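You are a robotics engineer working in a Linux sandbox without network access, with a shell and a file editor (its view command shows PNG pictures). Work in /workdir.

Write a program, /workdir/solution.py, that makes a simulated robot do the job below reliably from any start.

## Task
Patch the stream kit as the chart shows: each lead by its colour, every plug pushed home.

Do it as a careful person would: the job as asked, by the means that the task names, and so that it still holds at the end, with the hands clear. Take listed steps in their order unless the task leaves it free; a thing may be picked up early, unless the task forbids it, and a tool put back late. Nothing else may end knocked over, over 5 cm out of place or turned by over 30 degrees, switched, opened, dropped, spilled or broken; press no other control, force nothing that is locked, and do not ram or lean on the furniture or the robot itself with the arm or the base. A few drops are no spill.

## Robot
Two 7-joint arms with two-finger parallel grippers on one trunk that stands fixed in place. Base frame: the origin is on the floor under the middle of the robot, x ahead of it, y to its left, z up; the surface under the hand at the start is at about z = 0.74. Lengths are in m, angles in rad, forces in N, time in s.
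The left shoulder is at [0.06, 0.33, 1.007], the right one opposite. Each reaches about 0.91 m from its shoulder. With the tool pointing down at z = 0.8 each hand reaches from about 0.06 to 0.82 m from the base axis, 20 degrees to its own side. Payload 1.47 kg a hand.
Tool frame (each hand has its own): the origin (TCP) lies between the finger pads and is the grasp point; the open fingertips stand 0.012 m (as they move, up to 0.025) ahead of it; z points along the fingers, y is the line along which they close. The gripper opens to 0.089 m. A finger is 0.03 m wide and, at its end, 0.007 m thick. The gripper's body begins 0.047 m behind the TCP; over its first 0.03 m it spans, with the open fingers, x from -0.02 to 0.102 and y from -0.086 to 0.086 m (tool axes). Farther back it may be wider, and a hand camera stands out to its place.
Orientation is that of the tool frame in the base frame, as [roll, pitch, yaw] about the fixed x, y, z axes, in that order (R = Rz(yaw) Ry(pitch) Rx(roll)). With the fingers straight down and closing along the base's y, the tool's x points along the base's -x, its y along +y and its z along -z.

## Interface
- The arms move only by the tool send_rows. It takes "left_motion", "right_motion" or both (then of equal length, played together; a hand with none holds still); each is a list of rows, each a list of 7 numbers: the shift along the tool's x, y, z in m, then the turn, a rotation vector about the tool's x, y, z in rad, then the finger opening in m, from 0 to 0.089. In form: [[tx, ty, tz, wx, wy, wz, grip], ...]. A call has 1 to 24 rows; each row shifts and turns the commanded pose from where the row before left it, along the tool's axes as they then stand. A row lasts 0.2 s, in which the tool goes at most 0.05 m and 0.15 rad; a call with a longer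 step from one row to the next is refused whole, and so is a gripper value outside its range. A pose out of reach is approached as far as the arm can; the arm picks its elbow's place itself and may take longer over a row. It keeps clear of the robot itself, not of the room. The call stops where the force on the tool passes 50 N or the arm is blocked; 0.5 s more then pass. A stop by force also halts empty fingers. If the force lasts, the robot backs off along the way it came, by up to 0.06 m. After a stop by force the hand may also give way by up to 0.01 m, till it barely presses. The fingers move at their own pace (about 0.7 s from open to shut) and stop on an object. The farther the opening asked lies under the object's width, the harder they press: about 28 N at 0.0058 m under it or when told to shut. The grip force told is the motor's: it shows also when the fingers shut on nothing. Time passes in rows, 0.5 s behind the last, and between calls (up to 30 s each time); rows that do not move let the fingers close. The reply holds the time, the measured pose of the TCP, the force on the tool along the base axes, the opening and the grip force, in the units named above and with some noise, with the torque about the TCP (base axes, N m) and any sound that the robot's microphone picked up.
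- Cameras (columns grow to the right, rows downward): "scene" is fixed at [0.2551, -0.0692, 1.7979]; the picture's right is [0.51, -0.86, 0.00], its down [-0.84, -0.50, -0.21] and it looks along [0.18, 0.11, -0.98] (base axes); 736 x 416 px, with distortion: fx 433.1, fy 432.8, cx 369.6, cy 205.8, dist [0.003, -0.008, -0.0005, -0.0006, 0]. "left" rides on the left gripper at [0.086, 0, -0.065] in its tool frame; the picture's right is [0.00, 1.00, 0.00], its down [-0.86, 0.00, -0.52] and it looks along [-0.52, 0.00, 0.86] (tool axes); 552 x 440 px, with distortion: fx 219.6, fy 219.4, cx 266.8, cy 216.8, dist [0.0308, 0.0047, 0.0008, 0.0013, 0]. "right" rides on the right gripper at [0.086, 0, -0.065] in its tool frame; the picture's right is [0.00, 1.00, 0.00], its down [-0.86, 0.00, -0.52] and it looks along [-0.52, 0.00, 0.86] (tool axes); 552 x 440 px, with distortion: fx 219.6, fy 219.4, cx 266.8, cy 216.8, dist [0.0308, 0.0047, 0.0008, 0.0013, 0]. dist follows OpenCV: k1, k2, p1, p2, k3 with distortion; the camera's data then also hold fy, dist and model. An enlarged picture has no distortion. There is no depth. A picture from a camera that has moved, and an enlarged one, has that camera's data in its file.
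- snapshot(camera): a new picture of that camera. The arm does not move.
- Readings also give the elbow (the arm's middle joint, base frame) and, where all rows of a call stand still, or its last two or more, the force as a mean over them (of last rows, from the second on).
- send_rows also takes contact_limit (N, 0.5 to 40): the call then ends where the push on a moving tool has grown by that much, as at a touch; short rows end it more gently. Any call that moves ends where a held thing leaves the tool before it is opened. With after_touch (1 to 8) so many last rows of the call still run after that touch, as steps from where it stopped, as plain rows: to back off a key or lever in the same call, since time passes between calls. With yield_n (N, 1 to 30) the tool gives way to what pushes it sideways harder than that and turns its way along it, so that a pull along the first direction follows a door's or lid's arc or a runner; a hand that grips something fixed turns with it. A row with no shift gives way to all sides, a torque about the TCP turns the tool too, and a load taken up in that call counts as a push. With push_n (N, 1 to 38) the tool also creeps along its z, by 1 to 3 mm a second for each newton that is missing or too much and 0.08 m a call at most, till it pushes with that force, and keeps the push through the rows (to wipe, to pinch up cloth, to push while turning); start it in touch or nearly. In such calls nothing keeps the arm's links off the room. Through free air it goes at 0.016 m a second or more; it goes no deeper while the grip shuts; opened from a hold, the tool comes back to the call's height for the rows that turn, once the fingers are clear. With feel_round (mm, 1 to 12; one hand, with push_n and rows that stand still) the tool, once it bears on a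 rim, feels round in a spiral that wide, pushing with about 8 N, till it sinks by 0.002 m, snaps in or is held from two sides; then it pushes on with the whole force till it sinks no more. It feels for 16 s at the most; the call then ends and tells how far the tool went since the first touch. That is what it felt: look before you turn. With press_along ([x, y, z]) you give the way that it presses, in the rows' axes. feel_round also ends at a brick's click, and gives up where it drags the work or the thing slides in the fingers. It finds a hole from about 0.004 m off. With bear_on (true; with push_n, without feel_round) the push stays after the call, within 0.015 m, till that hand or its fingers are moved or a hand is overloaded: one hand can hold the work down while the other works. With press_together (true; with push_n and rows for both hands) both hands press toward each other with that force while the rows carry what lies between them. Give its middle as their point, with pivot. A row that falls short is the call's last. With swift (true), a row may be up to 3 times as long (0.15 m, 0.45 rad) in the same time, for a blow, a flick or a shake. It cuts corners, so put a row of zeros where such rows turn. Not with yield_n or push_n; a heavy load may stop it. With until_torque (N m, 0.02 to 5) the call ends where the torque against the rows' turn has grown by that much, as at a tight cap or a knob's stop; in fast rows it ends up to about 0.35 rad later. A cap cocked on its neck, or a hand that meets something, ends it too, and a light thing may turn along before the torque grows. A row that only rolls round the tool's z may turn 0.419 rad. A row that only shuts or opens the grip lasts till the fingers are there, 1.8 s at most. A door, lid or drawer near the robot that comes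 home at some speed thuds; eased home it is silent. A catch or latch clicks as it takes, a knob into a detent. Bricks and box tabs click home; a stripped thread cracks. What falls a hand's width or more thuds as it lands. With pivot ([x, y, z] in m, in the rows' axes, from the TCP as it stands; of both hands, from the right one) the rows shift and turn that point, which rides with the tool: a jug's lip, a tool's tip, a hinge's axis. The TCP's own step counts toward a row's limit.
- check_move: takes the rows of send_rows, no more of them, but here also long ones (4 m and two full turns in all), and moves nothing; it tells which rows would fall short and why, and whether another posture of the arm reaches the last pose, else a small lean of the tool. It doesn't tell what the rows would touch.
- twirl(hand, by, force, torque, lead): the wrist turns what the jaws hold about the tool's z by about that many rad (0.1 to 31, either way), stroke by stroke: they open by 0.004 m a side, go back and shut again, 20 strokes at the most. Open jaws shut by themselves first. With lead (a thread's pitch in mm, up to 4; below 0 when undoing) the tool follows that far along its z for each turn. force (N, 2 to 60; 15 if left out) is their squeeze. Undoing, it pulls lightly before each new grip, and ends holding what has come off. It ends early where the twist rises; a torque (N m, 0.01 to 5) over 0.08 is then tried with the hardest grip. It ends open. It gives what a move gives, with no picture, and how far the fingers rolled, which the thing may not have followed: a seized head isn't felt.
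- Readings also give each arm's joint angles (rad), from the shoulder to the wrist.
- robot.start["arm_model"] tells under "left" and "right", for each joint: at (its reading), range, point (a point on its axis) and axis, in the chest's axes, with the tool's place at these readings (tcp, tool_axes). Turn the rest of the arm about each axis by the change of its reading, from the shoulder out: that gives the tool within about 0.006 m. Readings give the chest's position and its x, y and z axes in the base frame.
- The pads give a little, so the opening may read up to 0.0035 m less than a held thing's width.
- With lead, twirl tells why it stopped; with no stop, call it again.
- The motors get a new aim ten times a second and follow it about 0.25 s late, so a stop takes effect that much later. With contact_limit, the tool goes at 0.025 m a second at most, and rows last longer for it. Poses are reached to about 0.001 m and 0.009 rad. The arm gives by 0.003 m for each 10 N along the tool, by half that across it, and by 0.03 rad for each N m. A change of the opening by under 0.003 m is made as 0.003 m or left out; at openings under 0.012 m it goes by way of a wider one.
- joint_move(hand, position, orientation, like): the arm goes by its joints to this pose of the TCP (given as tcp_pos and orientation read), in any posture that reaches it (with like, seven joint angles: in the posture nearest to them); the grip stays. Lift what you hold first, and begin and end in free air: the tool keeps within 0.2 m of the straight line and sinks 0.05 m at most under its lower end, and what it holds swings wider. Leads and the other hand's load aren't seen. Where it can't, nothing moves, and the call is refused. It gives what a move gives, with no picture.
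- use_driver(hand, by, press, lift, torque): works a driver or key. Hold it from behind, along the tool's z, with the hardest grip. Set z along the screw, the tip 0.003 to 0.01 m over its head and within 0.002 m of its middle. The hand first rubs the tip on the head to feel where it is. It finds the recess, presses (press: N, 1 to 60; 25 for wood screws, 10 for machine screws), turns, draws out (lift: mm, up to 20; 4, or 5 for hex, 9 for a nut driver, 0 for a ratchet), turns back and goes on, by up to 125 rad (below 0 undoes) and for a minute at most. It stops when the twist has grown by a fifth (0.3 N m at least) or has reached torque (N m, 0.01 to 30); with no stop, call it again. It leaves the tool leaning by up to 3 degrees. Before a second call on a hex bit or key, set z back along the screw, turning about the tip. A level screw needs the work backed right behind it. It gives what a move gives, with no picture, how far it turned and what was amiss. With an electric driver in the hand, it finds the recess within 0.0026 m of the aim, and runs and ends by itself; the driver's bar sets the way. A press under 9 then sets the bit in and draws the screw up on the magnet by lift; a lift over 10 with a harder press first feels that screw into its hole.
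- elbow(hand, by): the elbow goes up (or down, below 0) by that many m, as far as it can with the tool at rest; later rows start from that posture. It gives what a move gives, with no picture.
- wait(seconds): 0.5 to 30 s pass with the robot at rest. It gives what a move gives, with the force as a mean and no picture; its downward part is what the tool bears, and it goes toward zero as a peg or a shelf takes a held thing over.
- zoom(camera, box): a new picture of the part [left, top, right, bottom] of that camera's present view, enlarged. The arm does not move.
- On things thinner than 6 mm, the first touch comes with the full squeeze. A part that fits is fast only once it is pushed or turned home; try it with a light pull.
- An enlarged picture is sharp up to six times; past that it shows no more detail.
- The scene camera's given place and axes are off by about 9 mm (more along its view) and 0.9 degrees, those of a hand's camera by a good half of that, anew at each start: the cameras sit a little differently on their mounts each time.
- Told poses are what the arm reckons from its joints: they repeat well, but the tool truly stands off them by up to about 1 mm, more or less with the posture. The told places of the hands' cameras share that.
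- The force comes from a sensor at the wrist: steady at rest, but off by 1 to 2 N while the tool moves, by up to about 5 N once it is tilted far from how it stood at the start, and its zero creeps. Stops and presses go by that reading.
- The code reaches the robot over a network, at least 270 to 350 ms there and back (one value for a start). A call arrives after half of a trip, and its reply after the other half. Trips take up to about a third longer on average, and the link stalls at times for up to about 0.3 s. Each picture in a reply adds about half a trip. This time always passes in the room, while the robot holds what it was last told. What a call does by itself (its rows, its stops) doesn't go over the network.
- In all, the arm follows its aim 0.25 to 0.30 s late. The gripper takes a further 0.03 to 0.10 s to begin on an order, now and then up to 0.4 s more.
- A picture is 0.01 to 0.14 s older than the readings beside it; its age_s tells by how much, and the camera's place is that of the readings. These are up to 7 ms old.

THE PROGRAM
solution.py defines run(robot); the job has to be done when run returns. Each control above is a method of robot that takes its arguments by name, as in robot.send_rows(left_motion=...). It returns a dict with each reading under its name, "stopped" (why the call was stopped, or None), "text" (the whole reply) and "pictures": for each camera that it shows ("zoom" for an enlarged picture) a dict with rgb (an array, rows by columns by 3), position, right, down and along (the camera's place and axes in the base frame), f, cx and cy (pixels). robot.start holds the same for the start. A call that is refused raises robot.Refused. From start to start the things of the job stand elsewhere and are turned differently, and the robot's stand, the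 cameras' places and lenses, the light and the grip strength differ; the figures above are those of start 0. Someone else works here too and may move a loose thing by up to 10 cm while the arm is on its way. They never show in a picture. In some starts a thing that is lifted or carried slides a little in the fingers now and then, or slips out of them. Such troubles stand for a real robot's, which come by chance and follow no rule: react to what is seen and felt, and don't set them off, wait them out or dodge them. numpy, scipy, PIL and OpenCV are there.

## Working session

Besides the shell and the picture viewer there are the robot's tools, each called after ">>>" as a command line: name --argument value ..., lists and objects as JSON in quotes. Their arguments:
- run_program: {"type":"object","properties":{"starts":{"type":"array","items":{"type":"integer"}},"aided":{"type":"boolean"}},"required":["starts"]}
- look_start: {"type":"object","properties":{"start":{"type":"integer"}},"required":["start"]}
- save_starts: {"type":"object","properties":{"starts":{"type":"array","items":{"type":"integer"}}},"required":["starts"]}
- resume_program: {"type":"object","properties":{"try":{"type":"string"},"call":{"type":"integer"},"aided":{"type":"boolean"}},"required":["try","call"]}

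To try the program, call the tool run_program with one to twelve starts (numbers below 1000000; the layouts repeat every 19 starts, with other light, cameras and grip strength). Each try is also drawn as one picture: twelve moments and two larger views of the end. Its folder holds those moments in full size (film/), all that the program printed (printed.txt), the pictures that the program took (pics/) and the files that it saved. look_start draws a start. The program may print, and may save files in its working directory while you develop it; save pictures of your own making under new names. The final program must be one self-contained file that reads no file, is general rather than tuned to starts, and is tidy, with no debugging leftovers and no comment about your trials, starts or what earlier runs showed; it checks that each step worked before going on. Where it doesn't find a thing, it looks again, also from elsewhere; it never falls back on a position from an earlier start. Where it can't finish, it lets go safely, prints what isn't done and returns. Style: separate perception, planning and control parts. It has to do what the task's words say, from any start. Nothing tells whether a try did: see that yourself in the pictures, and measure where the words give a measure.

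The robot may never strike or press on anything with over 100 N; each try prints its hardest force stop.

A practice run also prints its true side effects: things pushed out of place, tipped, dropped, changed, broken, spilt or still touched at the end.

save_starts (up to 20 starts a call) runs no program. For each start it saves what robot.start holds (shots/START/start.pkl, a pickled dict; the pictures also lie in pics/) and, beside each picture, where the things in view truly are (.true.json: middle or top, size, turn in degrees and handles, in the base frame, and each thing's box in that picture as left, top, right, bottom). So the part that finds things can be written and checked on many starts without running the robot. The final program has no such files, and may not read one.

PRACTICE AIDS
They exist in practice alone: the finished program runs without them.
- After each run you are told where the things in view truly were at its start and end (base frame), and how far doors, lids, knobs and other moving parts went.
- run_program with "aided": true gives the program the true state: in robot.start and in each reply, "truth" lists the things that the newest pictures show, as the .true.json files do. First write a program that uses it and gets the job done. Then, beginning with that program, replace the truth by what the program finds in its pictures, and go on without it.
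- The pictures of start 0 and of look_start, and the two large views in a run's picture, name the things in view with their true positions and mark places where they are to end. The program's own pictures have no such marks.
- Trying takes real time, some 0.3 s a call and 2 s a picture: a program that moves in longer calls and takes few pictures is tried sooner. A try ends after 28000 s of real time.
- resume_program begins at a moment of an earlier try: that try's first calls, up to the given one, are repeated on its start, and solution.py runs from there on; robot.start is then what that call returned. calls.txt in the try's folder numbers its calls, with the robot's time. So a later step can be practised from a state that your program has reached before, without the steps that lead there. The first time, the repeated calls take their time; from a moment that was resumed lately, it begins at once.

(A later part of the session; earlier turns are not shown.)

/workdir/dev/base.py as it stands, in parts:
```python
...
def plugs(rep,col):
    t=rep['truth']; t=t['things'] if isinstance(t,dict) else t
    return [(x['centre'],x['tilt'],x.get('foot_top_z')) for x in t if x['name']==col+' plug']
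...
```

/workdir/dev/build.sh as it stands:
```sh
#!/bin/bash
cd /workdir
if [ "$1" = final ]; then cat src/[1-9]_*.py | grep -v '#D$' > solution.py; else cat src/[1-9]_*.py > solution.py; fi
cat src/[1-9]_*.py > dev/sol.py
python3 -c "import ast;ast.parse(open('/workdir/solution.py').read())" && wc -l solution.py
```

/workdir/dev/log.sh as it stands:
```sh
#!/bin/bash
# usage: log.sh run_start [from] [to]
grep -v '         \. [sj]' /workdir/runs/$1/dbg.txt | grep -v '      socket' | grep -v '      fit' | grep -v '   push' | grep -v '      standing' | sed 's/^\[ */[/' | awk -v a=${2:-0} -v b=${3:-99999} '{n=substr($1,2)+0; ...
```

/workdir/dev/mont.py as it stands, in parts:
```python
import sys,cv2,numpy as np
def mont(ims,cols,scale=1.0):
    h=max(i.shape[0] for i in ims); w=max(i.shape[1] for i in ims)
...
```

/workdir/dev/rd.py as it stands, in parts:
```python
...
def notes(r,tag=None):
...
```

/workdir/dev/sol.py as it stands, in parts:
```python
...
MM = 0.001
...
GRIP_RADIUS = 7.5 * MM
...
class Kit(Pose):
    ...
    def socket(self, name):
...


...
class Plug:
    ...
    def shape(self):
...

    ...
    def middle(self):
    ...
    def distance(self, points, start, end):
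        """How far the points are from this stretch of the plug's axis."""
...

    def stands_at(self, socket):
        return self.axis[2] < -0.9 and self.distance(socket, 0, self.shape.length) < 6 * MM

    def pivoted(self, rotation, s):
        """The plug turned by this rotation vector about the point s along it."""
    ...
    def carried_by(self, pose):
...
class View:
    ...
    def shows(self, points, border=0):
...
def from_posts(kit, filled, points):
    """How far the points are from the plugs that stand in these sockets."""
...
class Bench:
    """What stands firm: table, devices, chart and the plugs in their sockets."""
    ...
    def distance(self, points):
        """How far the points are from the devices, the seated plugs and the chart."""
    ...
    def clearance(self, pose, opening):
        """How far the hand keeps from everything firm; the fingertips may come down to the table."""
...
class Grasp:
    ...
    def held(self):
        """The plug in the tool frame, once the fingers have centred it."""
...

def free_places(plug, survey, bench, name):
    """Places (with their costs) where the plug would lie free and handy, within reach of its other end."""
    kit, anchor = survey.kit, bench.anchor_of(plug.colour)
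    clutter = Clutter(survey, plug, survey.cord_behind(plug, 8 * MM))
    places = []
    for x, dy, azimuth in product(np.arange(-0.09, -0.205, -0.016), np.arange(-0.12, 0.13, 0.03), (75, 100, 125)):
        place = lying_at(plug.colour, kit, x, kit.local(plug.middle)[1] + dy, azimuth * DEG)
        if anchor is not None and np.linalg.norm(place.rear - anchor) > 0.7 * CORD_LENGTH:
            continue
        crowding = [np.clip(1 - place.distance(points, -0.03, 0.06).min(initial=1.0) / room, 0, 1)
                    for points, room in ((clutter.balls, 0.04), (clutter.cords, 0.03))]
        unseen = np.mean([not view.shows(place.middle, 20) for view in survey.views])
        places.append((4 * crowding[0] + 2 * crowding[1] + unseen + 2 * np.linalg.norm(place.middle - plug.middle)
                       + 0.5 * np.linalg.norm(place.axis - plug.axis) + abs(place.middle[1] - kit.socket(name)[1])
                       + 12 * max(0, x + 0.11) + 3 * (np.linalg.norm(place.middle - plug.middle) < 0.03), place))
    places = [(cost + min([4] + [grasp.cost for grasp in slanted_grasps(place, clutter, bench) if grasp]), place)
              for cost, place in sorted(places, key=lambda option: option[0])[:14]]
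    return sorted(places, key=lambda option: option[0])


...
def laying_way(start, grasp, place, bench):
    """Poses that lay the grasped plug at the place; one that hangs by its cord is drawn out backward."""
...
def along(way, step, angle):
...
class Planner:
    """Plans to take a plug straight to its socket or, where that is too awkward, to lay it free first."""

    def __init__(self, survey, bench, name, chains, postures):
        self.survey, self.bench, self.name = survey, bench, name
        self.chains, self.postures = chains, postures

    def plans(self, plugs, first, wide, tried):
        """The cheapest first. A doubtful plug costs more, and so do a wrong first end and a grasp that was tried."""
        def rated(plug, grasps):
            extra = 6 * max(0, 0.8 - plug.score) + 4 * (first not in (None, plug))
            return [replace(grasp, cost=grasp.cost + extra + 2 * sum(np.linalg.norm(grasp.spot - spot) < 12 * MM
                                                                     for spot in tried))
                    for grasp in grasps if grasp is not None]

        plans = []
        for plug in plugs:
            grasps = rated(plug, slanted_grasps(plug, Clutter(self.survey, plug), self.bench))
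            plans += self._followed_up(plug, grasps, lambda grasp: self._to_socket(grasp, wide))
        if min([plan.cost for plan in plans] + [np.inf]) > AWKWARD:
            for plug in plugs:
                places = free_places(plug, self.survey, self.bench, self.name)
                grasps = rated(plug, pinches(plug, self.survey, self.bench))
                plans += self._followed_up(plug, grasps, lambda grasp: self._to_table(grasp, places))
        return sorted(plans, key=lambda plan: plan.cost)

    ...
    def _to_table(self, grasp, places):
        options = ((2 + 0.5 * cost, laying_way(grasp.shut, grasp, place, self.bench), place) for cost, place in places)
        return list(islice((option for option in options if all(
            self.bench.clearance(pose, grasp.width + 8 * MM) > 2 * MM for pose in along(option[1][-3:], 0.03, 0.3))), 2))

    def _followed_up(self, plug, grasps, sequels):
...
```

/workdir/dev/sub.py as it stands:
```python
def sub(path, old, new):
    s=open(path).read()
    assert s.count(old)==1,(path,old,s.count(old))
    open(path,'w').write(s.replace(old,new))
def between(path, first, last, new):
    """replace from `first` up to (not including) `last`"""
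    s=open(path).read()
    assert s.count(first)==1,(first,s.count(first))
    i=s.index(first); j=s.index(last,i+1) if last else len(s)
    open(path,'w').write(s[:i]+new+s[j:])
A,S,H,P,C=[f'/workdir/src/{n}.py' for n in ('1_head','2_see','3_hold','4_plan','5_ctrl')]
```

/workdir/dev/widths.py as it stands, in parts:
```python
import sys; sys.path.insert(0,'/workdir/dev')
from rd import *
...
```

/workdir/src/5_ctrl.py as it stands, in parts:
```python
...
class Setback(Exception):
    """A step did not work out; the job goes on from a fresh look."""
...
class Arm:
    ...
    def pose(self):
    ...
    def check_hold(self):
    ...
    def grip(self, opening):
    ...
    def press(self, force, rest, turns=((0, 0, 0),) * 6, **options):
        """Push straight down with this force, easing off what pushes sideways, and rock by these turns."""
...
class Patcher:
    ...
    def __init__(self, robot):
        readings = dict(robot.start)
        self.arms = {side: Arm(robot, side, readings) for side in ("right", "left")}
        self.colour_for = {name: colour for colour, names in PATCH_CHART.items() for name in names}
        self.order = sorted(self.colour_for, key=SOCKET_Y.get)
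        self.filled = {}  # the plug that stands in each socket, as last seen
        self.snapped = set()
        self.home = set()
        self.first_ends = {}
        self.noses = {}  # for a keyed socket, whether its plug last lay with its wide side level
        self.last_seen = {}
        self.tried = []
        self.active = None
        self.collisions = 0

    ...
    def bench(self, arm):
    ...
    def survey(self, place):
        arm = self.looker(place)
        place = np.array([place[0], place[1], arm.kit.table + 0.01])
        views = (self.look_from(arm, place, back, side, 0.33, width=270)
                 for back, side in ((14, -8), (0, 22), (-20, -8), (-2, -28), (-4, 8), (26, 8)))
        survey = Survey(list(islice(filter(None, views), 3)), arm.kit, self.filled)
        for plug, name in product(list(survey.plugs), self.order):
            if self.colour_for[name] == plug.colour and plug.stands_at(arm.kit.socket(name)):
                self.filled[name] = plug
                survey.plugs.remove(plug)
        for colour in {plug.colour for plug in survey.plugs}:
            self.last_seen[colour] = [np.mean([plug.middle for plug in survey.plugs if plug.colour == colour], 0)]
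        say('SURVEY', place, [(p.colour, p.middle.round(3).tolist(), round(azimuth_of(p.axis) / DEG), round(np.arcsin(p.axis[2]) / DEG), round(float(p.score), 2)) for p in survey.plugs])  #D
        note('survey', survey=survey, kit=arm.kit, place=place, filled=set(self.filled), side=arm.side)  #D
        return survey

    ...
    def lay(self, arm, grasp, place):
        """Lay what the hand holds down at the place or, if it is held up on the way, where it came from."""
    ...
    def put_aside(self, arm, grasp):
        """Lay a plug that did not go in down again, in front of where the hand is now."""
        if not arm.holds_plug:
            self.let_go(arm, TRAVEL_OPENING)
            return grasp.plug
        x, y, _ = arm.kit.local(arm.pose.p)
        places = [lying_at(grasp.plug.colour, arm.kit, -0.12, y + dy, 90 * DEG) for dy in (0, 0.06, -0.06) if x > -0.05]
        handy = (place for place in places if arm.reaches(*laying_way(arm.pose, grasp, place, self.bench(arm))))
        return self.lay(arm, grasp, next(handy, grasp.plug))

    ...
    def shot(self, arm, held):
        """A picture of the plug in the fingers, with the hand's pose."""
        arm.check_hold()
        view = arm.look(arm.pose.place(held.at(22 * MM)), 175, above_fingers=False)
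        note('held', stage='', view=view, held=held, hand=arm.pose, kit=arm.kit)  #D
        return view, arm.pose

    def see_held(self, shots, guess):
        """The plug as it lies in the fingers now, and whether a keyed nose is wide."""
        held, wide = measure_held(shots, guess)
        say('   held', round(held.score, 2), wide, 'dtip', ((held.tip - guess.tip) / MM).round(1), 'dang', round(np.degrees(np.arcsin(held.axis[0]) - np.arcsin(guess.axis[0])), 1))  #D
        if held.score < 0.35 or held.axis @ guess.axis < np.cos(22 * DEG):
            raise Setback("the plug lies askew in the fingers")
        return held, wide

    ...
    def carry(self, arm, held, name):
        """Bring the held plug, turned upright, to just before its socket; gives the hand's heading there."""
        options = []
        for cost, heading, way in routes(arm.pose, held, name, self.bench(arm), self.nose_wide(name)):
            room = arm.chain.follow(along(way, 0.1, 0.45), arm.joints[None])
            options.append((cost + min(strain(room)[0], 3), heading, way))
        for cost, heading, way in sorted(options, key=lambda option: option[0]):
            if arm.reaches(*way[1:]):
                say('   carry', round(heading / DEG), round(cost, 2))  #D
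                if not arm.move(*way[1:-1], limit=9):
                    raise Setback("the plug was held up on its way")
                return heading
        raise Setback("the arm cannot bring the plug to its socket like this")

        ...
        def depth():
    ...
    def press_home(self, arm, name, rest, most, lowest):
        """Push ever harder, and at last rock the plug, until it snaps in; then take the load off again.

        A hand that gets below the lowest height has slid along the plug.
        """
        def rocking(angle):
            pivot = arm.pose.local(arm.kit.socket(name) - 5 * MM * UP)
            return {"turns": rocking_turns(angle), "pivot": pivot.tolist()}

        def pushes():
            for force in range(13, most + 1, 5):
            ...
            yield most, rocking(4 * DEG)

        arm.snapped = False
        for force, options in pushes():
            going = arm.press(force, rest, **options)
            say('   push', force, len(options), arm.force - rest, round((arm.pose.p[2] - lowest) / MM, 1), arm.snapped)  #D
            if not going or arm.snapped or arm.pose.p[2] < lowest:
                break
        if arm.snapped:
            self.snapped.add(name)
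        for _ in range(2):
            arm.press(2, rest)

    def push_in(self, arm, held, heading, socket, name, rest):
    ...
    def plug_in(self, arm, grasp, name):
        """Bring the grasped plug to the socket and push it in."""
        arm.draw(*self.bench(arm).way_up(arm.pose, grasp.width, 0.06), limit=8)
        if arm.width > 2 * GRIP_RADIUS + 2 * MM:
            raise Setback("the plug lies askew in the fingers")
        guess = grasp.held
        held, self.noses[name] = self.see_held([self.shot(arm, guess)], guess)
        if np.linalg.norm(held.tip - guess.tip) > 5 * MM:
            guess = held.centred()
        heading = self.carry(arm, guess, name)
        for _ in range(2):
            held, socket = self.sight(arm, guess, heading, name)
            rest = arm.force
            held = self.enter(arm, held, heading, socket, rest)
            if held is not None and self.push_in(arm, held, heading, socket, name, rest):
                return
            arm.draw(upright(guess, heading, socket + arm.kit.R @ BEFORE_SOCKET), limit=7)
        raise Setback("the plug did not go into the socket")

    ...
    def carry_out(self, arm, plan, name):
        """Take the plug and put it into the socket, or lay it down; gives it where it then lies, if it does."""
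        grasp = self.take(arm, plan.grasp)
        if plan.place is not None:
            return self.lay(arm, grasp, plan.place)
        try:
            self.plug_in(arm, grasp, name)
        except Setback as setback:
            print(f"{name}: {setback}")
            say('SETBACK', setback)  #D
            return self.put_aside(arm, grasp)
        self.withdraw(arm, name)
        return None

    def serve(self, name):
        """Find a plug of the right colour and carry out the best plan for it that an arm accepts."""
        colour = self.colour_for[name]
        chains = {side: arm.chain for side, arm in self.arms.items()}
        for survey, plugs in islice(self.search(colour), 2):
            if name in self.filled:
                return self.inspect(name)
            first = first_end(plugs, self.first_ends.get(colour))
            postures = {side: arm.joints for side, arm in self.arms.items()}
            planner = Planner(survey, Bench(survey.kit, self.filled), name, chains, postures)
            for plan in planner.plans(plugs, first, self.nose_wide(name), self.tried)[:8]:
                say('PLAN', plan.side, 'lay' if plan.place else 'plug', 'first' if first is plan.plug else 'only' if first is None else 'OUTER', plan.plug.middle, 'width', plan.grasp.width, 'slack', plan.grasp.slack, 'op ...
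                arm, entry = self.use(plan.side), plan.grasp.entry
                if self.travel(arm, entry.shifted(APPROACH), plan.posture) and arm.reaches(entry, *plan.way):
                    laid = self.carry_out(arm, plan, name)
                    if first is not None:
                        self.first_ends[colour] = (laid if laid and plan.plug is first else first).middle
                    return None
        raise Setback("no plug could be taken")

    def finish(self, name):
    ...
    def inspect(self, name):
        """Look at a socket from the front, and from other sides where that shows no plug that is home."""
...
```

```bash
cd /workdir; W=260 dev/log.sh 024_start4 | grep -v "JUDGE\|held\|tip\|socket off\|entered\|carry" | sed -n 1,120p
```

```text
[2    3.2]    detour
[5   10.8]    detour
[29   46.6] CAL right [ 0.462  -0.1786  0.7843] -0.0023813578803384967 [-4.8279 -0.4521 -0.6452  2.2047  6.7022 -1.1443] 22
[48   75.1] CAL left [ 0.4626 -0.1788  0.785 ] -0.0002327707109935884 [ 1.392  -1.657   4.5837 -1.9544  3.4799  1.6069] 28
[48   75.1] ===== MODEM NET
[54   83.6]    refused joint_move it found no way there; nothing moved
[57   90.2] SURVEY [ 0.257  -0.2594  0.7493] [('purple', [0.279, -0.242, 0.747], 73, 0, 0.95), ('purple', [0.235, -0.228, 0.747], 73, 0, 0.95)]
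[57   90.2] PLAN right plug first [ 0.279  -0.2422  0.7468] width 0.015 slack 0.0 open 0.038 angle 30 cost 0.89 2.05 [ 0.4  -0.97 -1.06  2.94  0.23  1.14 -1.91] None
[61  102.0]    relook 0.96 moved [ 0.0122 -2.5495 -0.0152] -0.5
[92  180.6] ===== SCREEN IN
[100  190.3] SURVEY [ 0.3842 -0.1025  0.7493] [('green', [0.407, -0.069, 0.747], 95, 0, 0.93), ('green', [0.361, -0.073, 0.747], 95, 0, 0.93)]
[100  190.3] PLAN right lay first [ 0.4069 -0.0689  0.7468] width 0.015 slack 0.0 open 0.027 angle 64 cost 1.37 4.03 [ 0.65  0.14  0.19  1.97 -0.36  1.37 -0.68] [ 0.26   -0.1886  0.7468]
[104  205.7]    relook 0.78 moved [-0.2962  0.2919  0.006 ] 0.4
[115  239.6] ===== SCREEN IN
[123  249.8] SURVEY [ 0.3592 -0.1505  0.7493] [('green', [0.359, -0.129, 0.747], 89, 0, 0.92), ('green', [0.261, -0.183, 0.747], 143, 0, 0.91)]
[123  249.8] PLAN right plug first [ 0.2609 -0.1827  0.7468] width 0.015 slack 0.0 open 0.033 angle 37 cost 0.26 0.52 [ 1.43 -0.62 -1.31  2.49  0.15  1.42 -2.2 ] None
[127  260.0]    relook 0.93 moved [ 1.1471 -1.505   0.0023] -0.1
[154  326.4] ===== ENCODER NET
[162  335.4] SURVEY [ 0.2956 -0.3459  0.7493] [('green', [0.382, -0.229, 0.758], 108, 31, 0.53), ('purple', [0.293, -0.314, 0.747], 115, 0, 0.96)]
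[162  335.4] PLAN right plug only [ 0.2925 -0.3142  0.7468] width 0.015 slack 0.0 open 0.033 angle 37 cost 0.26 0.7 [ 1.05 -1.29 -1.39  2.47 -0.33  1.54 -1.69] None
[166  346.0]    relook 0.96 moved [ 0.4467 -1.6281 -0.0092] -0.0
[197  421.1] ===== ENCODER IN
[205  430.7] SURVEY [0.2819 0.0431 0.7493] [('yellow', [0.305, 0.068, 0.747], 96, 0, 0.92), ('yellow', [0.259, 0.064, 0.747], 96, 0, 0.92)]
[205  430.7] PLAN right plug first [0.3047 0.0684 0.7468] width 0.015 slack 0.0 open 0.033 angle 30 cost 0.1 0.76 [ 1.02 -0.18 -0.27  2.61  1.66  0.73 -2.31] None
[209  443.3]    relook 0.92 moved [ 0.4329 -1.7353  0.0082] 0.4
[238  515.8] ===== SWITCHER VIEW
[246  527.4] SURVEY [ 0.3839 -0.2482  0.7493] [('green', [0.383, -0.22, 0.747], 98, 0, 0.9)]
[246  527.4] PLAN right lay only [ 0.3834 -0.2205  0.7468] width 0.015 slack 0.0 open 0.033 angle -64 cost 0.25 2.67 [ 0.41 -0.24  0.17  2.42 -0.39  1.19  2.2 ] [ 0.292  -0.1903  0.7468]
[250  543.1]    relook 0.92 moved [-1.0787 -0.2824 -0.0052] 1.2
[259  570.5] ===== SWITCHER VIEW
[264  577.5]    refused joint_move it found no way there; nothing moved
[264  577.5]    refused joint_move it found no way there; nothing moved
[267  582.9] SURVEY [ 0.3012 -0.2236  0.7493] [('green', [0.298, -0.193, 0.747], 118, 0, 0.92)]
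[267  582.9] PLAN right plug only [ 0.2977 -0.1927  0.7468] width 0.015 slack 0.0 open 0.033 angle 37 cost 0.66 1.0 [ 1.28 -1.12 -1.34  2.62 -0.17  1.2  -1.65] None
[271  593.2]    relook 0.93 moved [ 0.8033 -1.3859 -0.0027] 0.4
[298  656.3] ===== SWITCHER PGM
[306  666.1] SURVEY [ 0.3398 -0.1289  0.7493] [('yellow', [0.34, -0.099, 0.747], 91, 0, 0.91)]
[306  666.1] PLAN right plug only [ 0.3395 -0.0995  0.7468] width 0.015 slack 0.0 open 0.033 angle 44 cost 0.63 1.12 [ 0.64 -0.51 -0.34  2.78  0.9   0.79 -1.91] None
[310  676.5]    relook 0.92 moved [ 0.1394 -1.6131 -0.0019] 0.5
[336  737.5] ===== SWITCHER IN 3
[347  752.6] SURVEY [0.3135 0.3949 0.75  ] [('blue', [0.293, 0.43, 0.747], 64, 0, 0.91), ('blue', [0.334, 0.41, 0.747], 63, 0, 0.91)]
[347  752.6] PLAN left plug first [0.3341 0.4096 0.7475] width 0.015 slack 0.0 open 0.038 angle 30 cost 0.89 1.14 [-0.52 -0.9   1.07  2.91 -0.36  0.93  1.89] None
[351  766.0]    relook 0.91 moved [-0.2095  0.738  -0.011 ] 0.3
[378  841.0] ===== SWITCHER IN 2
[386  851.9] SURVEY [0.3777 0.1758 0.75  ] [('red', [0.394, 0.218, 0.747], 119, 0, 0.92), ('red', [0.354, 0.196, 0.747], 119, 0, 0.91), ('blue', [0.375, 0.185, 0.747], 95, 0, 0.91)]
[386  851.9] PLAN left lay first [0.3939 0.2184 0.7475] width 0.0046 slack 0.032 open 0.033 angle 90 cost 1.6 4.17 [ 0.39 -0.21  0.03  2.39  0.01  0.96  1.87] [0.2767 0.1284 0.7475]
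[398  897.8] ===== SWITCHER IN 2
[406  907.7] SURVEY [0.3114 0.116  0.75  ] [('red', [0.299, 0.141, 0.747], 84, 0, 0.92), ('red', [0.324, 0.154, 0.747], 92, 0, 0.91), ('blue', [0.382, 0.17, 0.747], 87, 0, 0.91)]
[406  907.7] PLAN left lay first [0.324  0.1543 0.7475] width 0.0046 slack 0.048 open 0.025 angle -90 cost 1.33 3.95 [ 0.79 -0.29 -0.07  2.46 -0.02  0.97 -0.42] [0.2607 0.0943 0.7475]
[418  956.2] ===== SWITCHER IN 2
[426  967.6] SURVEY [0.2675 0.0851 0.75  ] [('red', [0.29, 0.129, 0.747], 78, 0, 0.92), ('red', [0.244, 0.095, 0.747], 111, 0, 0.92), ('blue', [0.381, 0.133, 0.747], 86, 0, 0.92)]
[426  967.6] PLAN left plug first [0.2444 0.0948 0.7475] width 0.015 slack 0.0 open 0.033 angle 30 cost 0.1 0.9 [ 1.49  0.45 -0.52  1.81 -0.05  1.95  2.84] None
[430  979.1]    relook 0.93 moved [-0.5022  0.3531 -0.0136] -0.1
[457 1042.4] ===== CROWD CAM OUT
[465 1052.3] SURVEY [0.4042 0.1028 0.75  ] [('red', [0.298, 0.132, 0.747], 88, 0, 0.92), ('blue', [0.404, 0.129, 0.747], 111, 0, 0.91)]
[465 1052.3] PLAN left lay only [0.4038 0.1286 0.7475] width 0.015 slack 0.0 open 0.033 angle 90 cost 0.61 3.08 [-0.15 -0.3   0.62  2.42  0.21  0.98  2.26] [0.3407 0.1886 0.7475]
[469 1063.5]    relook 0.85 moved [-0.4135  0.6755 -0.0098] 0.6
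[478 1090.7] ===== CROWD CAM OUT
[486 1099.5] SURVEY [0.3815 0.1343 0.75  ] [('red', [0.282, 0.168, 0.747], 89, 0, 0.92), ('blue', [0.381, 0.16, 0.747], 114, 0, 0.9)]
[486 1099.5] PLAN left lay only [0.3814 0.1596 0.7475] width 0.015 slack 0.0 open 0.033 angle 90 cost 0.0 2.43 [-0.17 -0.38  0.62  2.47  0.26  1.    2.26] [0.3407 0.1896 0.7475]
[490 1110.9]    relook 0.87 moved [-0.6485  1.2004 -0.0081] 0.4
[499 1136.7] ===== CROWD CAM OUT
[507 1145.3] SURVEY [0.3873 0.1321 0.75  ] [('red', [0.282, 0.172, 0.747], 91, 0, 0.92), ('blue', [0.386, 0.159, 0.747], 114, 0, 0.91)]
[507 1145.3] PLAN left lay only [0.3864 0.159  0.7475] width 0.015 slack 0.0 open 0.033 angle 64 cost 0.44 2.86 [-1.05 -0.43  1.54  2.11  0.13  1.4   2.35] [0.3407 0.219  0.7475]
[511 1157.2]    relook 0.91 moved [-0.3761  0.1256 -0.0032] 0.0
[520 1183.8] ===== CROWD CAM OUT
[528 1192.0] SURVEY [0.3905 0.1406 0.75  ] [('red', [0.277, 0.179, 0.747], 88, 0, 0.92), ('blue', [0.389, 0.172, 0.747], 108, 0, 0.9)]
[528 1192.0] PLAN left lay only [0.3886 0.1722 0.7475] width 0.015 slack 0.0 open 0.033 angle 90 cost 0.0 2.39 [-0.17 -0.37  0.58  2.47  0.24  0.99  2.13] [0.3407 0.2023 0.7475]
[532 1203.4]    relook 0.87 moved [-0.3569  0.8467 -0.0237] 0.1
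[541 1229.5] ===== CROWD CAM OUT
[549 1237.9] SURVEY [0.3792 0.1414 0.75  ] [('red', [0.276, 0.182, 0.747], 88, 0, 0.93), ('blue', [0.377, 0.172, 0.747], 113, 0, 0.91)]
[549 1237.9] PLAN left lay only [0.377  0.1724 0.7475] width 0.015 slack 0.0 open 0.033 angle 64 cost 0.14 2.54 [-1.04 -0.81  1.41  2.16  0.42  1.47  2.03] [0.3407 0.2024 0.7475]
[553 1249.7]    relook 0.91 moved [-0.4851  0.3625 -0.0137] -0.0
[562 1275.2] ===== CROWD CAM OUT
[570 1283.6] SURVEY [0.376  0.1472 0.75  ] [('red', [0.275, 0.185, 0.747], 89, 0, 0.92), ('blue', [0.375, 0.174, 0.747], 113, 0, 0.9)]
[570 1283.6] PLAN left lay only [0.3752 0.1738 0.7475] width 0.015 slack 0.0 open 0.033 angle 90 cost 0.55 2.95 [-0.21 -0.5   0.59  2.56  0.31  1.03  2.12] [0.3407 0.2038 0.7475]
[574 1295.0]    relook 0.84 moved [-0.298   0.7621 -0.0062] 0.1
[583 1320.6] ===== CROWD CAM OUT
[591 1330.6] SURVEY [0.3742 0.1546 0.75  ] [('red', [0.274, 0.187, 0.747], 88, 0, 0.93), ('blue', [0.376, 0.177, 0.747], 112, 0, 0.91)]
[591 1330.6] PLAN left lay only [0.3756 0.1766 0.7475] width 0.00635 slack 0.0 open 0.024 angle 90 cost 0.9 3.29 [-0.23 -0.53  0.57  2.58  0.32  1.04  2.06] [0.3407 0.1766 0.7475]
[595 1342.7]    relook 0.83 moved [-0.5712  0.801  -0.0053] -0.5
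[604 1367.7] ===== CROWD CAM OUT
[612 1379.3] SURVEY [0.3643 0.1401 0.75  ] [('red', [0.275, 0.187, 0.747], 90, 0, 0.93), ('blue', [0.361, 0.171, 0.747], 120, 0, 0.91)]
[612 1379.3] PLAN left lay only [0.3611 0.1705 0.7475] width 0.015 slack 0.0 open 0.033 angle 90 cost 0.0 2.43 [-0.2  -0.49  0.64  2.54  0.33  1.03  2.3 ] [0.3407 0.2005 0.7475]
[616 1391.2]    relook 0.87 moved [-0.7591  0.8165 -0.0101] -0.1
[625 1417.5] ===== STAGE CAM OUT
[633 1425.8] SURVEY [0.2727 0.1579 0.75  ] [('red', [0.273, 0.189, 0.747], 89, 0, 0.92), ('blue', [0.37, 0.177, 0.747], 114, 0, 0.92)]
[633 1425.8] PLAN left plug only [0.2733 0.1892 0.7475] width 0.015 slack 0.0 open 0.033 angle 30 cost 0.1 0.48 [-0.67 -1.13  1.54  2.27  0.2   1.62  1.9 ] None
[634 1425.8]    refused joint_move it found no way there; nothing moved
[633 1425.8] PLAN left plug only [0.2733 0.1892 0.7475] width 0.015 slack 0.0 open 0.033 angle 37 cost 0.26 0.8 [-0.59 -0.9   1.48  2.33  0.12  1.55  2.04] None
[637 1436.7]    relook 0.93 moved [-0.1081  0.2476  0.0084] 0.1
[695 1543.0] ===== CROWD CAM OUT
[704 1557.6] SURVEY [0.3922 0.1533 0.75  ] [('blue', [0.391, 0.182, 0.747], 108, 0, 0.82), ('blue', [0.404, 0.153, 0.747], -66, 0, 0.42)]
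[704 1557.6] PLAN left lay only [0.3907 0.1819 0.7475] width 0.00635 slack 0.0 open 0.024 angle 90 cost 3.13 5.61 [-0.23 -0.45  0.53  2.53  0.26  1.02  2.01] [0.3247 0.1819 0.7475]
[708 1571.9]    relook 0.71 moved [ 2.0979 -1.3144  0.0202] -4.6
[717 1598.9] ===== CROWD CAM OUT
[725 1609.2] SURVEY [0.4082 0.1252 0.75  ] [('blue', [0.336, 0.181, 0.747], 121, 0, 0.91)]
[725 1609.2] PLAN left plug only [0.3359 0.181  0.7475] width 0.015 slack 0.0 open 0.033 angle 44 cost 2.23 2.9 [-1.21 -1.08  1.54  1.97  0.41  1.82  2.07] None
[729 1621.7]    relook 0.86 moved [ 10.6793 -15.5886   0.0015] -2.5
[731 1630.4] SETBACK the plug no longer lies where it was seen
[731 1630.4] ===== CROWD CAM OUT
[739 1640.8] SURVEY [0.389  0.1217 0.75  ] [('blue', [0.345, 0.164, 0.747], 122, 0, 0.9)]
[739 1640.8] PLAN right lay only [0.3451 0.1635 0.7475] width 0.015 slack 0.0 open 0.033 angle 64 cost 0.14 3.08 [ 1.09  0.61  0.15  1.31 -0.43  1.53 -0.8 ] [0.2927 0.1635 0.7475]
[744 1655.9]    relook 0.74 moved [-1.2709  2.3636 -0.019 ] 0.2
[754 1683.0] ===== CROWD CAM OUT
[762 1692.3] SURVEY [0.3106 0.1308 0.7493] [('blue', [0.309, 0.157, 0.747], 139, 0, 0.9)]
[762 1692.3] PLAN left plug only [0.3085 0.1573 0.7468] width 0.015 slack 0.0 open 0.033 angle 44 cost 1.23 2.28 [-1.31 -1.12  1.52  1.89  0.54  2.04  2.26] None
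[767 1707.0]    relook 0.92 moved [-0.4227 -0.6277  0.0593] 0.0
[772 1715.9] SETBACK the plug lies askew in the fingers
[778 1738.0] ===== CROWD CAM OUT
[786 1747.8] SURVEY [0.3252 0.1157 0.75  ] [('blue', [0.32, 0.145, 0.747], 140, 0, 0.91)]
[786 1747.8] PLAN left plug only [0.3204 0.1448 0.7475] width 0.015 slack 0.0 open 0.038 angle 44 cost 1.52 2.38 [-1.24 -1.16  1.53  1.87  0.5   1.96  2.12] None
[790 1760.0]    relook 0.91 moved [-0.4607  0.1529 -0.004 ] -0.1
[825 1838.9] ===== CROWD CAM OUT
[848 1896.0] ===== CROWD CAM OUT
[878 1945.1]    refused joint_move it found no way there; nothing moved
```

```bash
cd /workdir; W=230 dev/log.sh 024_start15 365 620 | grep -v "socket off" | sed -n 1,120p
```

```text
[371  793.8] SURVEY [0.4046 0.0772 0.75  ] [('red', [0.427, 0.117, 0.747], 50, 0, 0.92), ('red', [0.382, 0.09, 0.747], 96, 0, 0.84)]
[371  793.8] PLAN left plug first [0.3816 0.0897 0.7475] width 0.015 slack 0.0 open 0.038 angle 30 cost 2.58 2.97 [ 0.86  0.48  0.2   1.72 -0.66  1.86  2.63] None
[375  804.8]    relook 0.85 moved [1.1653 0.1436 0.0137] -1.1
[380  813.5]    held 0.66 False dtip [-0.7  0.5 -0.9] dang -0.3
[381  813.5]    carry 95 0.0
[387  832.7]    held 0.6 False dtip [-0.7  0.1 -0.6] dang -0.3
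[390  839.2]    tip [1.3 6.2 0.5] [1.7 4.8 0.8]
[395  847.3]    tip [ 1.2  5.1 -1.2] [-0.5  7.5  3.6]
[399  853.7]    tip [ 1.5  3.6 -2.5] [0.7 5.7 3. ]
[403  860.0]    tip [ 2.9  5.8 -1.2] [-0.9  5.1  3. ]
[407  866.4]    tip [ 2.6  6.  -3.4] [0.6 7.6 2.3]
[412  874.4]    tip [4.5 6.1 0.7] [1.8 8.6 2.3]
[416  880.6]    tip [3.8 6.8 0.4] [1.8 7.5 2.2]
[421  888.7]    tip [ 4.7  7.7 -0.5] [1.6 6.6 2.5]
[426  896.5]    tip [4.6 5.8 0.9] [1.4 6.5 2.8]
[434  906.1]    held 0.44 False dtip [-0.6  1.7 -1.5] dang -0.1
[438  914.1]    tip [ 3.1  0.7 19.2] [-0.4  0.7  4.4]
[443  921.5]    tip [ 2.8  2.7 19.6] [-0.7  1.3  4.7]
[448  928.9]    tip [ 3.7 -2.1 19.4] [0.4 0.1 4.4]
[453  936.3]    tip [ 2.7  4.8 19.5] [0.6 1.1 3.2]
[458  944.1]    tip [ 3.8 -1.7 13.4] [1.6 0.3 4.5]
[463  951.7]    tip [ 6.8  2.6 12.3] [ 1.2 -1.   4.6]
[468  959.3]    tip [ 5.1  1.5 12. ] [ 1.2 -0.8  4.1]
[473  966.9]    tip [ 7.1  5.5 11.6] [0.3 0.1 4.7]
[478  974.7]    tip [ 7.3 -0.9 11.4] [ 1.1 -0.7  4.1]
[480  978.4] SETBACK the plug did not go into the socket
[487 1002.8] ===== SWITCHER IN 2
[495 1010.7] SURVEY [0.5458 0.0988 0.75  ] [('red', [0.392, 0.149, 0.75], 106, -9, 0.91), ('red', [0.513, 0.13, 0.82], 31, -18, 0.7)]
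[495 1010.7] PLAN left plug first [0.3916 0.1488 0.75  ] width 0.015 slack 0.0 open 0.033 angle 35 cost 0.97 1.38 [ 0.67  0.31  0.11  1.82 -0.39  1.74  2.72] None
[499 1021.9]    relook 0.93 moved [ 0.548   0.4178 -0.0063] 0.5
[504 1030.6]    held 0.7 False dtip [-0.2 -0.8  0.1] dang -0.2
[505 1030.6]    carry 95 0.01
[511 1048.2]    held 0.58 False dtip [ 0.3 -0.6 -0.1] dang 0.1
[515 1056.1]    tip [-10.   -2.5  22. ] [-2.4 -0.2  4.4]
[520 1063.3]    tip [-9.9 -0.3 22.6] [-3.3 -0.1  4.2]
[525 1070.7]    tip [-9.1 -3.9 17.4] [-4.6  0.   2.7]
[530 1078.1]    tip [-10.2   0.3  12.7] [-4.9  0.4  3.2]
[535 1085.4]    tip [-9.6 -6.9 12.9] [-3.3 -0.6  4. ]
[540 1092.7]    tip [-8.4 -1.4 12.8] [-3.5 -0.5  4.4]
[545 1099.9]    tip [-10.7  -1.1  13. ] [-5.3  1.4  5.1]
[550 1107.3]    tip [-10.7   2.2  12.8] [-2.2  0.5  4.3]
[555 1114.4]    tip [-9.1 -8.6 13.4] [-2.   1.1  5.6]
[562 1122.6]    held 0.57 False dtip [ 8.5 -0.3 -7.8] dang 10.9
[566 1130.5]    tip [-5.2 10.6 24.2] [-2.2  0.4  5.2]
[571 1137.7]    tip [-4.3  9.5 23.3] [-1.9  1.5  4.6]
[576 1145.0]    tip [-2.5  3.1 22.6] [-1.5  1.8  5.1]
[581 1152.3]    tip [-3.9  8.  22.6] [-1.9  0.4  3.9]
[586 1159.6]    tip [-2.3 -1.7 22.4] [-2.5  0.5  5.6]
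[591 1166.9]    tip [-0.3  3.3 22. ] [-1.8  1.8  5.3]
[596 1174.2]    tip [-3.5  2.8 21.7] [-0.9  1.5  3.6]
[601 1181.5]    tip [-2.2  7.9 22.3] [-1.5  1.9  5.1]
[606 1188.9]    tip [ 0.7 -4.  21.8] [-1.7  0.7  5.7]
[608 1192.2] SETBACK the plug did not go into the socket
[615 1216.5] ===== SWITCHER IN 2
```

```bash
cd /workdir; python3 - <<'E'
import glob,re,numpy as np
rows=[]
for d in sorted(glob.glob('runs/02[34]_start*')):
    for l in open(d+'/dbg.txt'):
        if '    tip [' in l:
            a=re.findall(r'\[([^\]]*)\]',l)
            t=np.array(a[1].split(),float); f=np.array(a[2].split(),float)
            rows.append((d[5:],a[0],t,f))
print(len(rows))
for r in rows:
    if r[2][2]>3 or np.hypot(*r[2][:2])>3.2:
        if r[0]!='024_start15': print(r)
E
```

```text
407
('023_start11', '179  369.1', array([ 0.7, -0.2,  6. ]), array([-1.8, -0.6,  6. ]))
('023_start11', '221  434.5', array([ 1.3, -0.2,  5.6]), array([ 0.1, -0.4,  5.2]))
('023_start11', '229  446.5', array([ 2.2, -1.1,  4.6]), array([ 0.9, -1.3,  4.6]))
('023_start11', '237  458.9', array([ 1.2, -1.6,  5.8]), array([-0.5, -1.3,  5.6]))
('023_start11', '253  484.3', array([ 1.3, -0.6,  5.7]), array([-0.5, -0.7,  5.5]))
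```

```bash
cd /workdir; grep -h "left the tool\|stopped" runs/024_start13/dbg.txt | cut -c1-330 | head -8; python3 - <<'E'
import json,glob
for s in range(19):
    fs=glob.glob(f'shots/{s}/pics/*scene*.true.json')
    if not fs: continue
    t=json.load(open(fs[0]))
    t=t if isinstance(t,list) else t.get('things',t)
    out=[]
    for x in t:
        n=x['name']
        if 'plug' in n or 'lead' in n: continue
        c=x.get('centre') or x.get('top') or x.get('middle')
        out.append(f"{n[:9]}({c[0]:.2f},{c[1]:.2f})")
    print(s,' '.join(out))
E
```

```text
[ 68  123.7]          . send_ r [0.5921, -0.3185, 0.9329] F [-0.5, 0.7, -0.8] w 0.0149 q [2.57, -0.5, -2.17, 1.74, -0.9, 1.44, -0.91] ['stopped in row 19 (right hand): the held thing left the tool; the commanded pose is now the measured one']
[ 72  139.9]          . send_ r [0.4909, -0.3388, 0.7719] F [-0.6, -0.5, 1.0] w 0.0167 q [1.65, -1.17, -2.04, 2.11, -0.1, 0.92, -1.95] ['stopped in row 3 (right hand): the force on the tool changed by as much as was asked; the commanded pose now l']
[ 73  141.2]          . send_ r [0.4911, -0.3382, 0.77] F [-0.5, -0.3, 0.9] w 0.0167 q [1.65, -1.18, -2.04, 2.11, -0.11, 0.92, -1.96] ['stopped in row 2 (right hand): the force on the tool changed by as much as was asked; the commanded pose now l']
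[102  212.1]          . send_ r [0.5965, -0.4138, 0.833] F [-0.4, 0.3, 0.0] w 0.0149 q [0.08, 0.43, -0.06, 1.93, -0.67, 0.9, -1.09] ['stopped in row 4 (right hand): the force on the tool changed by as much as was asked; the commanded pose now l']
[106  218.7]          . send_ r [0.6115, -0.4134, 0.8321] F [-0.4, 0.4, -0.2] w 0.0149 q [0.08, 0.48, -0.06, 1.87, -0.67, 0.92, -1.1] ['stopped in row 4 (right hand): the force on the tool changed by as much as was asked; the commanded pose now l']
[137  298.6]          . send_ r [0.5615, -0.376, 0.7692] F [0.2, 0.2, 1.2] w 0.0037 q [-0.03, 0.42, -0.06, 2.11, 0.04, 0.6, -2.3] ['stopped in row 7 (right hand): the force on the tool changed by as much as was asked; the commanded pose now l']
[138  299.9]          . send_ r [0.5618, -0.3759, 0.7691] F [0.0, 0.2, 1.4] w 0.0037 q [-0.03, 0.42, -0.06, 2.11, 0.04, 0.6, -2.29] ['stopped in row 2 (right hand): the force on the tool changed by as much as was asked; the commanded pose now l']
[166  366.8]          . send_ r [0.4074, -0.3972, 0.7778] F [-1.6, 0.1, 2.7] w 0.0149 q [-1.56, -0.43, 1.75, 2.87, 0.45, 0.02, 0.76] ['stopped in row 3 (right hand): the force on the tool changed by as much as was asked; the commanded pose now l']
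0 
1 
2 patch cha(0.66,-0.01)
3 
4 patch cha(0.71,0.10)
5 
6 patch cha(0.72,0.08)
7 patch cha(0.74,-0.11)
8 patch cha(0.81,-0.01)
9 patch cha(0.65,0.03)
10 patch cha(0.68,0.03)
11 patch cha(0.81,-0.01)
12 patch cha(0.76,-0.10)
13 
14 
15 patch cha(0.75,-0.10)
16 
17 patch cha(0.77,0.01)
18 patch cha(0.77,0.10)
```

```bash
cd /workdir; ls shots/2 shots/2/pics; python3 -c "
import json;t=json.load(open('shots/2/pics/000_scene.true.json'));print(json.dumps(t)[:1500])"; ls runs/024_start13; cat runs/024_start13/printed.txt
```

```text
shots/2:
pics
start.pkl

shots/2/pics:
000_left.json
000_left.png
000_left.true.json
000_right.json
000_right.png
000_right.true.json
000_scene.json
000_scene.png
000_scene.true.json
{"time_s": 0.0, "things": [{"name": "red lead", "centre": [0.299, 0.09, 0.744], "corners": [[0.326, 0.192, 0.747], [0.28, 0.194, 0.749], [0.281, 0.003, 0.742], [0.312, 0.0, 0.742]], "top_z": 0.749, "box": [359, 212, 413, 276]}, {"name": "red plug", "centre": [0.281, 0.227, 0.748], "size": [0.015, 0.015, 0.07], "yaw": -71.0, "tilt": 87, "foot_top_z": [0.739, 0.757], "box": [366, 276, 384, 306]}, {"name": "red plug", "centre": [0.328, 0.225, 0.747], "size": [0.015, 0.015, 0.07], "yaw": 69.0, "tilt": 90, "foot_top_z": [0.74, 0.755], "box": [342, 269, 361, 298]}, {"name": "blue lead", "centre": [0.282, 0.224, 0.757], "corners": [[0.295, 0.15, 0.748], [0.296, 0.328, 0.747], [0.252, 0.312, 0.747], [0.253, 0.148, 0.756]], "top_z": 0.782, "box": [344, 259, 406, 332]}, {"name": "blue plug", "centre": [0.241, 0.343, 0.747], "size": [0.015, 0.015, 0.07], "yaw": 23.0, "tilt": 90, "foot_top_z": [0.74, 0.755], "box": [370, 332, 379, 372]}, {"name": "blue plug", "centre": [0.284, 0.359, 0.747], "size": [0.015, 0.015, 0.07], "yaw": -163.0, "tilt": 90, "foot_top_z": [0.74, 0.755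], "box": [340, 332, 350, 372]}, {"name": "yellow lead", "centre": [0.254, -0.1, 0.743], "corners": [[0.284, -0.001, 0.748], [0.238, 0.006, 0.747], [0.238, -0.188, 0.742], [0.27, -0.19, 0.742]], "top_z": 0.748, "box": [410, 171, 453, 220]}, {"name": "yellow plug", "centre": [0.244, 0.039, 0.747], "size": [0.015, 0.015, 0.07], "yaw": 11.0, "tilt": 90, "foot_top_z": [0.74, 0.755], "box": [415, 220, 432, 241]}, {"name": "
calls.txt
dbg.txt
film
film.png
notes.pkl
pics
printed.txt
solution.py
MODEM NET: the plug was held up on its way
SWITCHER PGM: the plug was held up on its way
SWITCHER PGM: the plug lies askew in the fingers
All ten plugs are home.
```

View /workdir/start0/pics/000_scene.png

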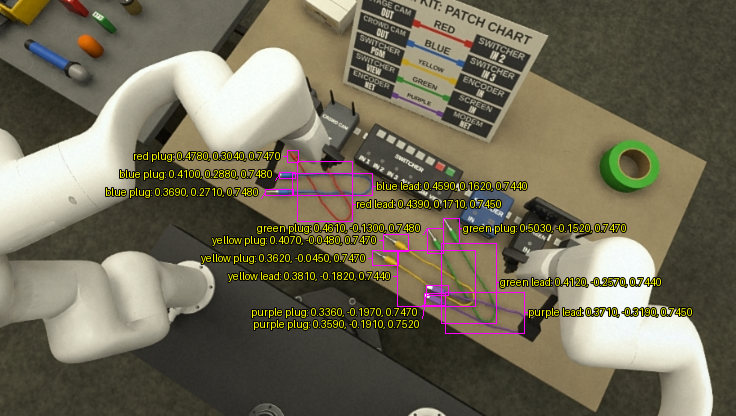

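```bash
cd /workdir; cp -r src src_v4; cat > /tmp/e1.py <<'E'
import sys; sys.path.insert(0,'/workdir/dev')
from sub import *
# 1 push after snap
sub(C,"""        if arm.snapped:
            self.snapped.add(name)
        for _ in range(2):""","""        if arm.snapped:
            self.snapped.add(name)
            arm.press(max(force, 20), rest)
            say('   push after', arm.force - rest, round((arm.pose.p[2] - lowest) / MM, 1))  #D
        for _ in range(2):""")
sub(C,'''"""Push ever harder, and at last rock the plug, until it snaps in; then take the load off again.
''','''"""Push ever harder, and at last rock the plug, until it snaps in; seat it, and take the load off again.
''')
# 2 lays
sub(P,'''def free_places(plug, survey, bench, name):
    """Places (with their costs) where the plug would lie free and handy, within reach of its other end."""''',
'''def free_places(plug, survey, bench, name, used):
    """New places (with their costs) where the plug would lie free and handy, within reach of its other end."""''')
sub(P,'''        unseen = np.mean([not view.shows(place.middle, 20) for view in survey.views])
        places.append((4 * crowding[0] + 2 * crowding[1] + unseen + 2 * np.linalg.norm(place.middle - plug.middle)
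                       + 0.5 * np.linalg.norm(place.axis - plug.axis) + abs(place.middle[1] - kit.socket(name)[1])
                       + 12 * max(0, x + 0.11) + 3 * (np.linalg.norm(place.middle - plug.middle) < 0.03), place))''',
'''        unseen = np.mean([not view.shows(place.middle, 20) for view in survey.views])
        stale = sum(np.linalg.norm(place.middle - old.middle) < 0.035 for old in (plug, *used))
        places.append((4 * crowding[0] + 2 * crowding[1] + unseen + 2 * np.linalg.norm(place.middle - plug.middle)
                       + 0.5 * np.linalg.norm(place.axis - plug.axis) + abs(place.middle[1] - kit.socket(name)[1])
                       + 12 * max(0, x + 0.11) + 3 * stale, place))''')
sub(P,'''    """Plans to take a plug straight to its socket or, where that is too awkward, to lay it free first."""

    def __init__(self, survey, bench, name, chains, postures):
        self.survey, self.bench, self.name = survey, bench, name
        self.chains, self.postures = chains, postures
''','''    """Plans to take a plug straight to its socket or, where that is too awkward, to lay it free first.

    Laying grows dearer with each place that has already been used for this socket's sake.
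    """

    def __init__(self, survey, bench, name, chains, postures, used):
        self.survey, self.bench, self.name = survey, bench, name
        self.chains, self.postures, self.used = chains, postures, used
''')
sub(P,"places = free_places(plug, self.survey, self.bench, self.name)","places = free_places(plug, self.survey, self.bench, self.name, self.used)")
sub(P,'''        options = ((2 + 0.5 * cost, laying_way(grasp.shut, grasp, place, self.bench), place) for cost, place in places)
        return list(islice((option for option in options if all(
            self.bench.clearance(pose, grasp.width + 8 * MM) > 2 * MM for pose in along(option[1][-3:], 0.03, 0.3))), 2))
''','''        options = []
        for cost, place in places:
            way = laying_way(grasp.shut, grasp, place, self.bench)
            if all(self.bench.clearance(pose, grasp.width + 8 * MM) > 2 * MM for pose in along(way[-3:], 0.03, 0.3)):
                options.append((2 + 0.5 * cost + 0.7 * len(self.used), way, place))
            if len(options) == 2:
                break
        return options
''')
sub(C,"        self.tried = []\n","        self.tried = []\n        self.used_places = {name: [] for name in self.order}\n")
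sub(C,"planner = Planner(survey, Bench(survey.kit, self.filled), name, chains, postures)","planner = Planner(survey, Bench(survey.kit, self.filled), name, chains, postures, self.used_places[name])")
sub(C,"""        if plan.place is not None:
            return self.lay(arm, grasp, plan.place)""","""        if plan.place is not None:
            self.used_places[name].append(plan.place)
            return self.lay(arm, grasp, plan.place)""")
# 3 something in the way
sub(C,"""        arm.check_hold()
        return depth()
""","""        arm.check_hold()
        if depth() < -8 * MM or np.linalg.norm((arm.pose.place(held.tip) - spot)[:2]) > 5 * MM:
            raise Setback("something is in the way at the socket")
        return depth()
""")
sub(C,"""            say('SETBACK', setback)  #D
            return self.put_aside(arm, grasp)
""","""            say('SETBACK', setback)  #D
            at_socket = np.linalg.norm(arm.pose.p - arm.kit.socket(name)) < 0.12
            laid = self.put_aside(arm, grasp)
            if at_socket:
                self.inspect(name)
            return laid
""")
sub(C,"""            if self.colour_for[name] == plug.colour and plug.stands_at(arm.kit.socket(name)):
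                self.filled[name] = plug
                survey.plugs.remove(plug)
""","""            if self.colour_for[name] == plug.colour and from_posts(arm.kit, [name], plug.middle) < 14 * MM:
                self.inspect(name)
                if name in self.filled:
                    survey.plugs.remove(plug)
""")
sub(A,'''    def stands_at(self, socket):
        return self.axis[2] < -0.9 and self.distance(socket, 0, self.shape.length) < 6 * MM

''','')
sub(C,"""            if name in self.filled:
                return self.inspect(name)
            first =""","""            if name in self.filled:
                return
            first =""")
sub(C,"""                        self.first_ends[colour] = (laid if laid and plan.plug is first else first).middle
                    return None
        raise Setback("no plug could be taken")""","""                        self.first_ends[colour] = (laid if laid and plan.plug is first else first).middle
                    return
        if name not in self.filled:
            raise Setback("no plug could be taken")""")
# 4 fresh width
sub(C,'''in front of where the hand is now."""
        if not arm.holds_plug:''','''in front of where the hand is now."""
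        arm.grip(0)
        if not arm.holds_plug:''')
sub(C,"if arm.width > 2 * GRIP_RADIUS + 2 * MM:","if arm.width > 2 * GRIP_RADIUS + 0.55 * MM:")
sub(C,'''            raise Setback("the plug lies askew in the fingers")
        guess = grasp.held''','''            raise Setback("the plug lies askew in the fingers, or something is caught with it")
        guess = grasp.held''')
E
python3 /tmp/e1.py && dev/build.sh; W=200 dev/log.sh 024_start15 600 900 | grep "SURVEY\|JUDGE\|SETBACK\|PLAN"
```

```text
1862 solution.py
[608 1192.2] SETBACK the plug did not go into the socket
[623 1225.1] SURVEY [0.5472 0.098  0.75  ] [('red', [0.393, 0.152, 0.75], 100, -9, 0.89), ('red', [0.514, 0.131, 0.822], 32, -17, 0.68)]
[623 1225.1] PLAN left lay first [0.3929 0.1523 0.7501] width 0.015 slack 0.0 open 0.033 angle 81 cost 0.0 2.79 [ 0.41 -0.26  0.08  2.44  0.02  0.97  2.22] [0.3906 0.1823 0.7475]
[644 1277.4] SURVEY [0.5187 0.0831 0.75  ] [('red', [0.396, 0.186, 0.753], 109, -4, 0.82), ('red', [0.509, 0.129, 0.815], 23, -37, 0.62)]
[644 1277.4] PLAN left plug first [0.3959 0.1856 0.7534] width 0.015 slack 0.0 open 0.033 angle 40 cost 0.87 1.18 [-1.3  -1.05  1.6   1.89  0.32  1.68  1.94] None
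[759 1466.3] SETBACK the plug did not go into the socket
[775 1499.7] SURVEY [0.5443 0.1001 0.75  ] [('red', [0.393, 0.146, 0.762], 101, -22, 0.89), ('red', [0.513, 0.13, 0.821], 46, -23, 0.63)]
[775 1499.7] PLAN left plug first [0.3929 0.1464 0.7619] width 0.015 slack 0.0 open 0.033 angle 30 cost 2.11 2.41 [-1.16 -0.96  1.54  1.94  0.35  1.6   1.91] None
[890 1684.7] SETBACK the plug did not go into the socket
```

```bash
cd /workdir; cat > dev/widths.py <<'E'
import sys; sys.path.insert(0,'/workdir/dev')
from rd import *
import collections
hist=collections.defaultdict(collections.Counter); odd=[]
for r in sys.argv[1:]:
    calls=notes(r,'call'); 
    for x in notes(r,'held'):
        if x['held'].carried_by(x['hand']).axis[2]<-0.9: continue
        c=[c for c in calls if c['n']<x['n']][-1]; side='left' if 'left_motion' in c['kw'] else 'right'
        w=round(c['rep'][side+'_width']*1000,1); k=x['held'].colour=='purple'; hist[k][w]+=1
        if w>15.0 and not k: odd.append((r,x['n'],x['held'].colour,w))
for k in hist: print(k,sorted(hist[k].items()))
print(odd)
E
python3 dev/widths.py $(ls -d runs/02[34]_* | sed 's/runs\/0//; s/_start/./')
```

```text
True [(14.7, 5), (14.8, 11), (14.9, 2), (15.0, 1), (15.1, 11), (15.2, 11), (15.3, 3), (15.4, 1)]
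False [(14.7, 39), (14.8, 100), (14.9, 23), (15.0, 7), (15.1, 7), (15.2, 7), (15.3, 3), (15.6, 2)]
[('23.1', 308, 'blue', 15.2), ('23.10', 109, 'green', 15.1), ('23.11', 131, 'green', 15.3), ('23.2', 406, 'green', 15.1), ('23.3', 466, 'blue', 15.2), ('23.5', 434, 'red', 15.6), ('23.6', 418, 'yellow', 15.1), ('23.8', 117, 'green', 15.2), ('24.10', 112, 'green', 15.1), ('24.10', 192, 'yellow', 15.1), ('24.11', 129, 'green', 15.3), ('24.13', 335, 'yellow', 15.2), ('24.14', 458, 'red', 15.2), ('24.15', 380, 'red', 15.6), ('24.15', 504, 'red', 15.2), ('24.15', 784, 'red', 15.2), ('24.17', 326, 'blue', 15.3), ('24.2', 497, 'red', 15.1), ('24.4', 795, 'blue', 15.1)]
```

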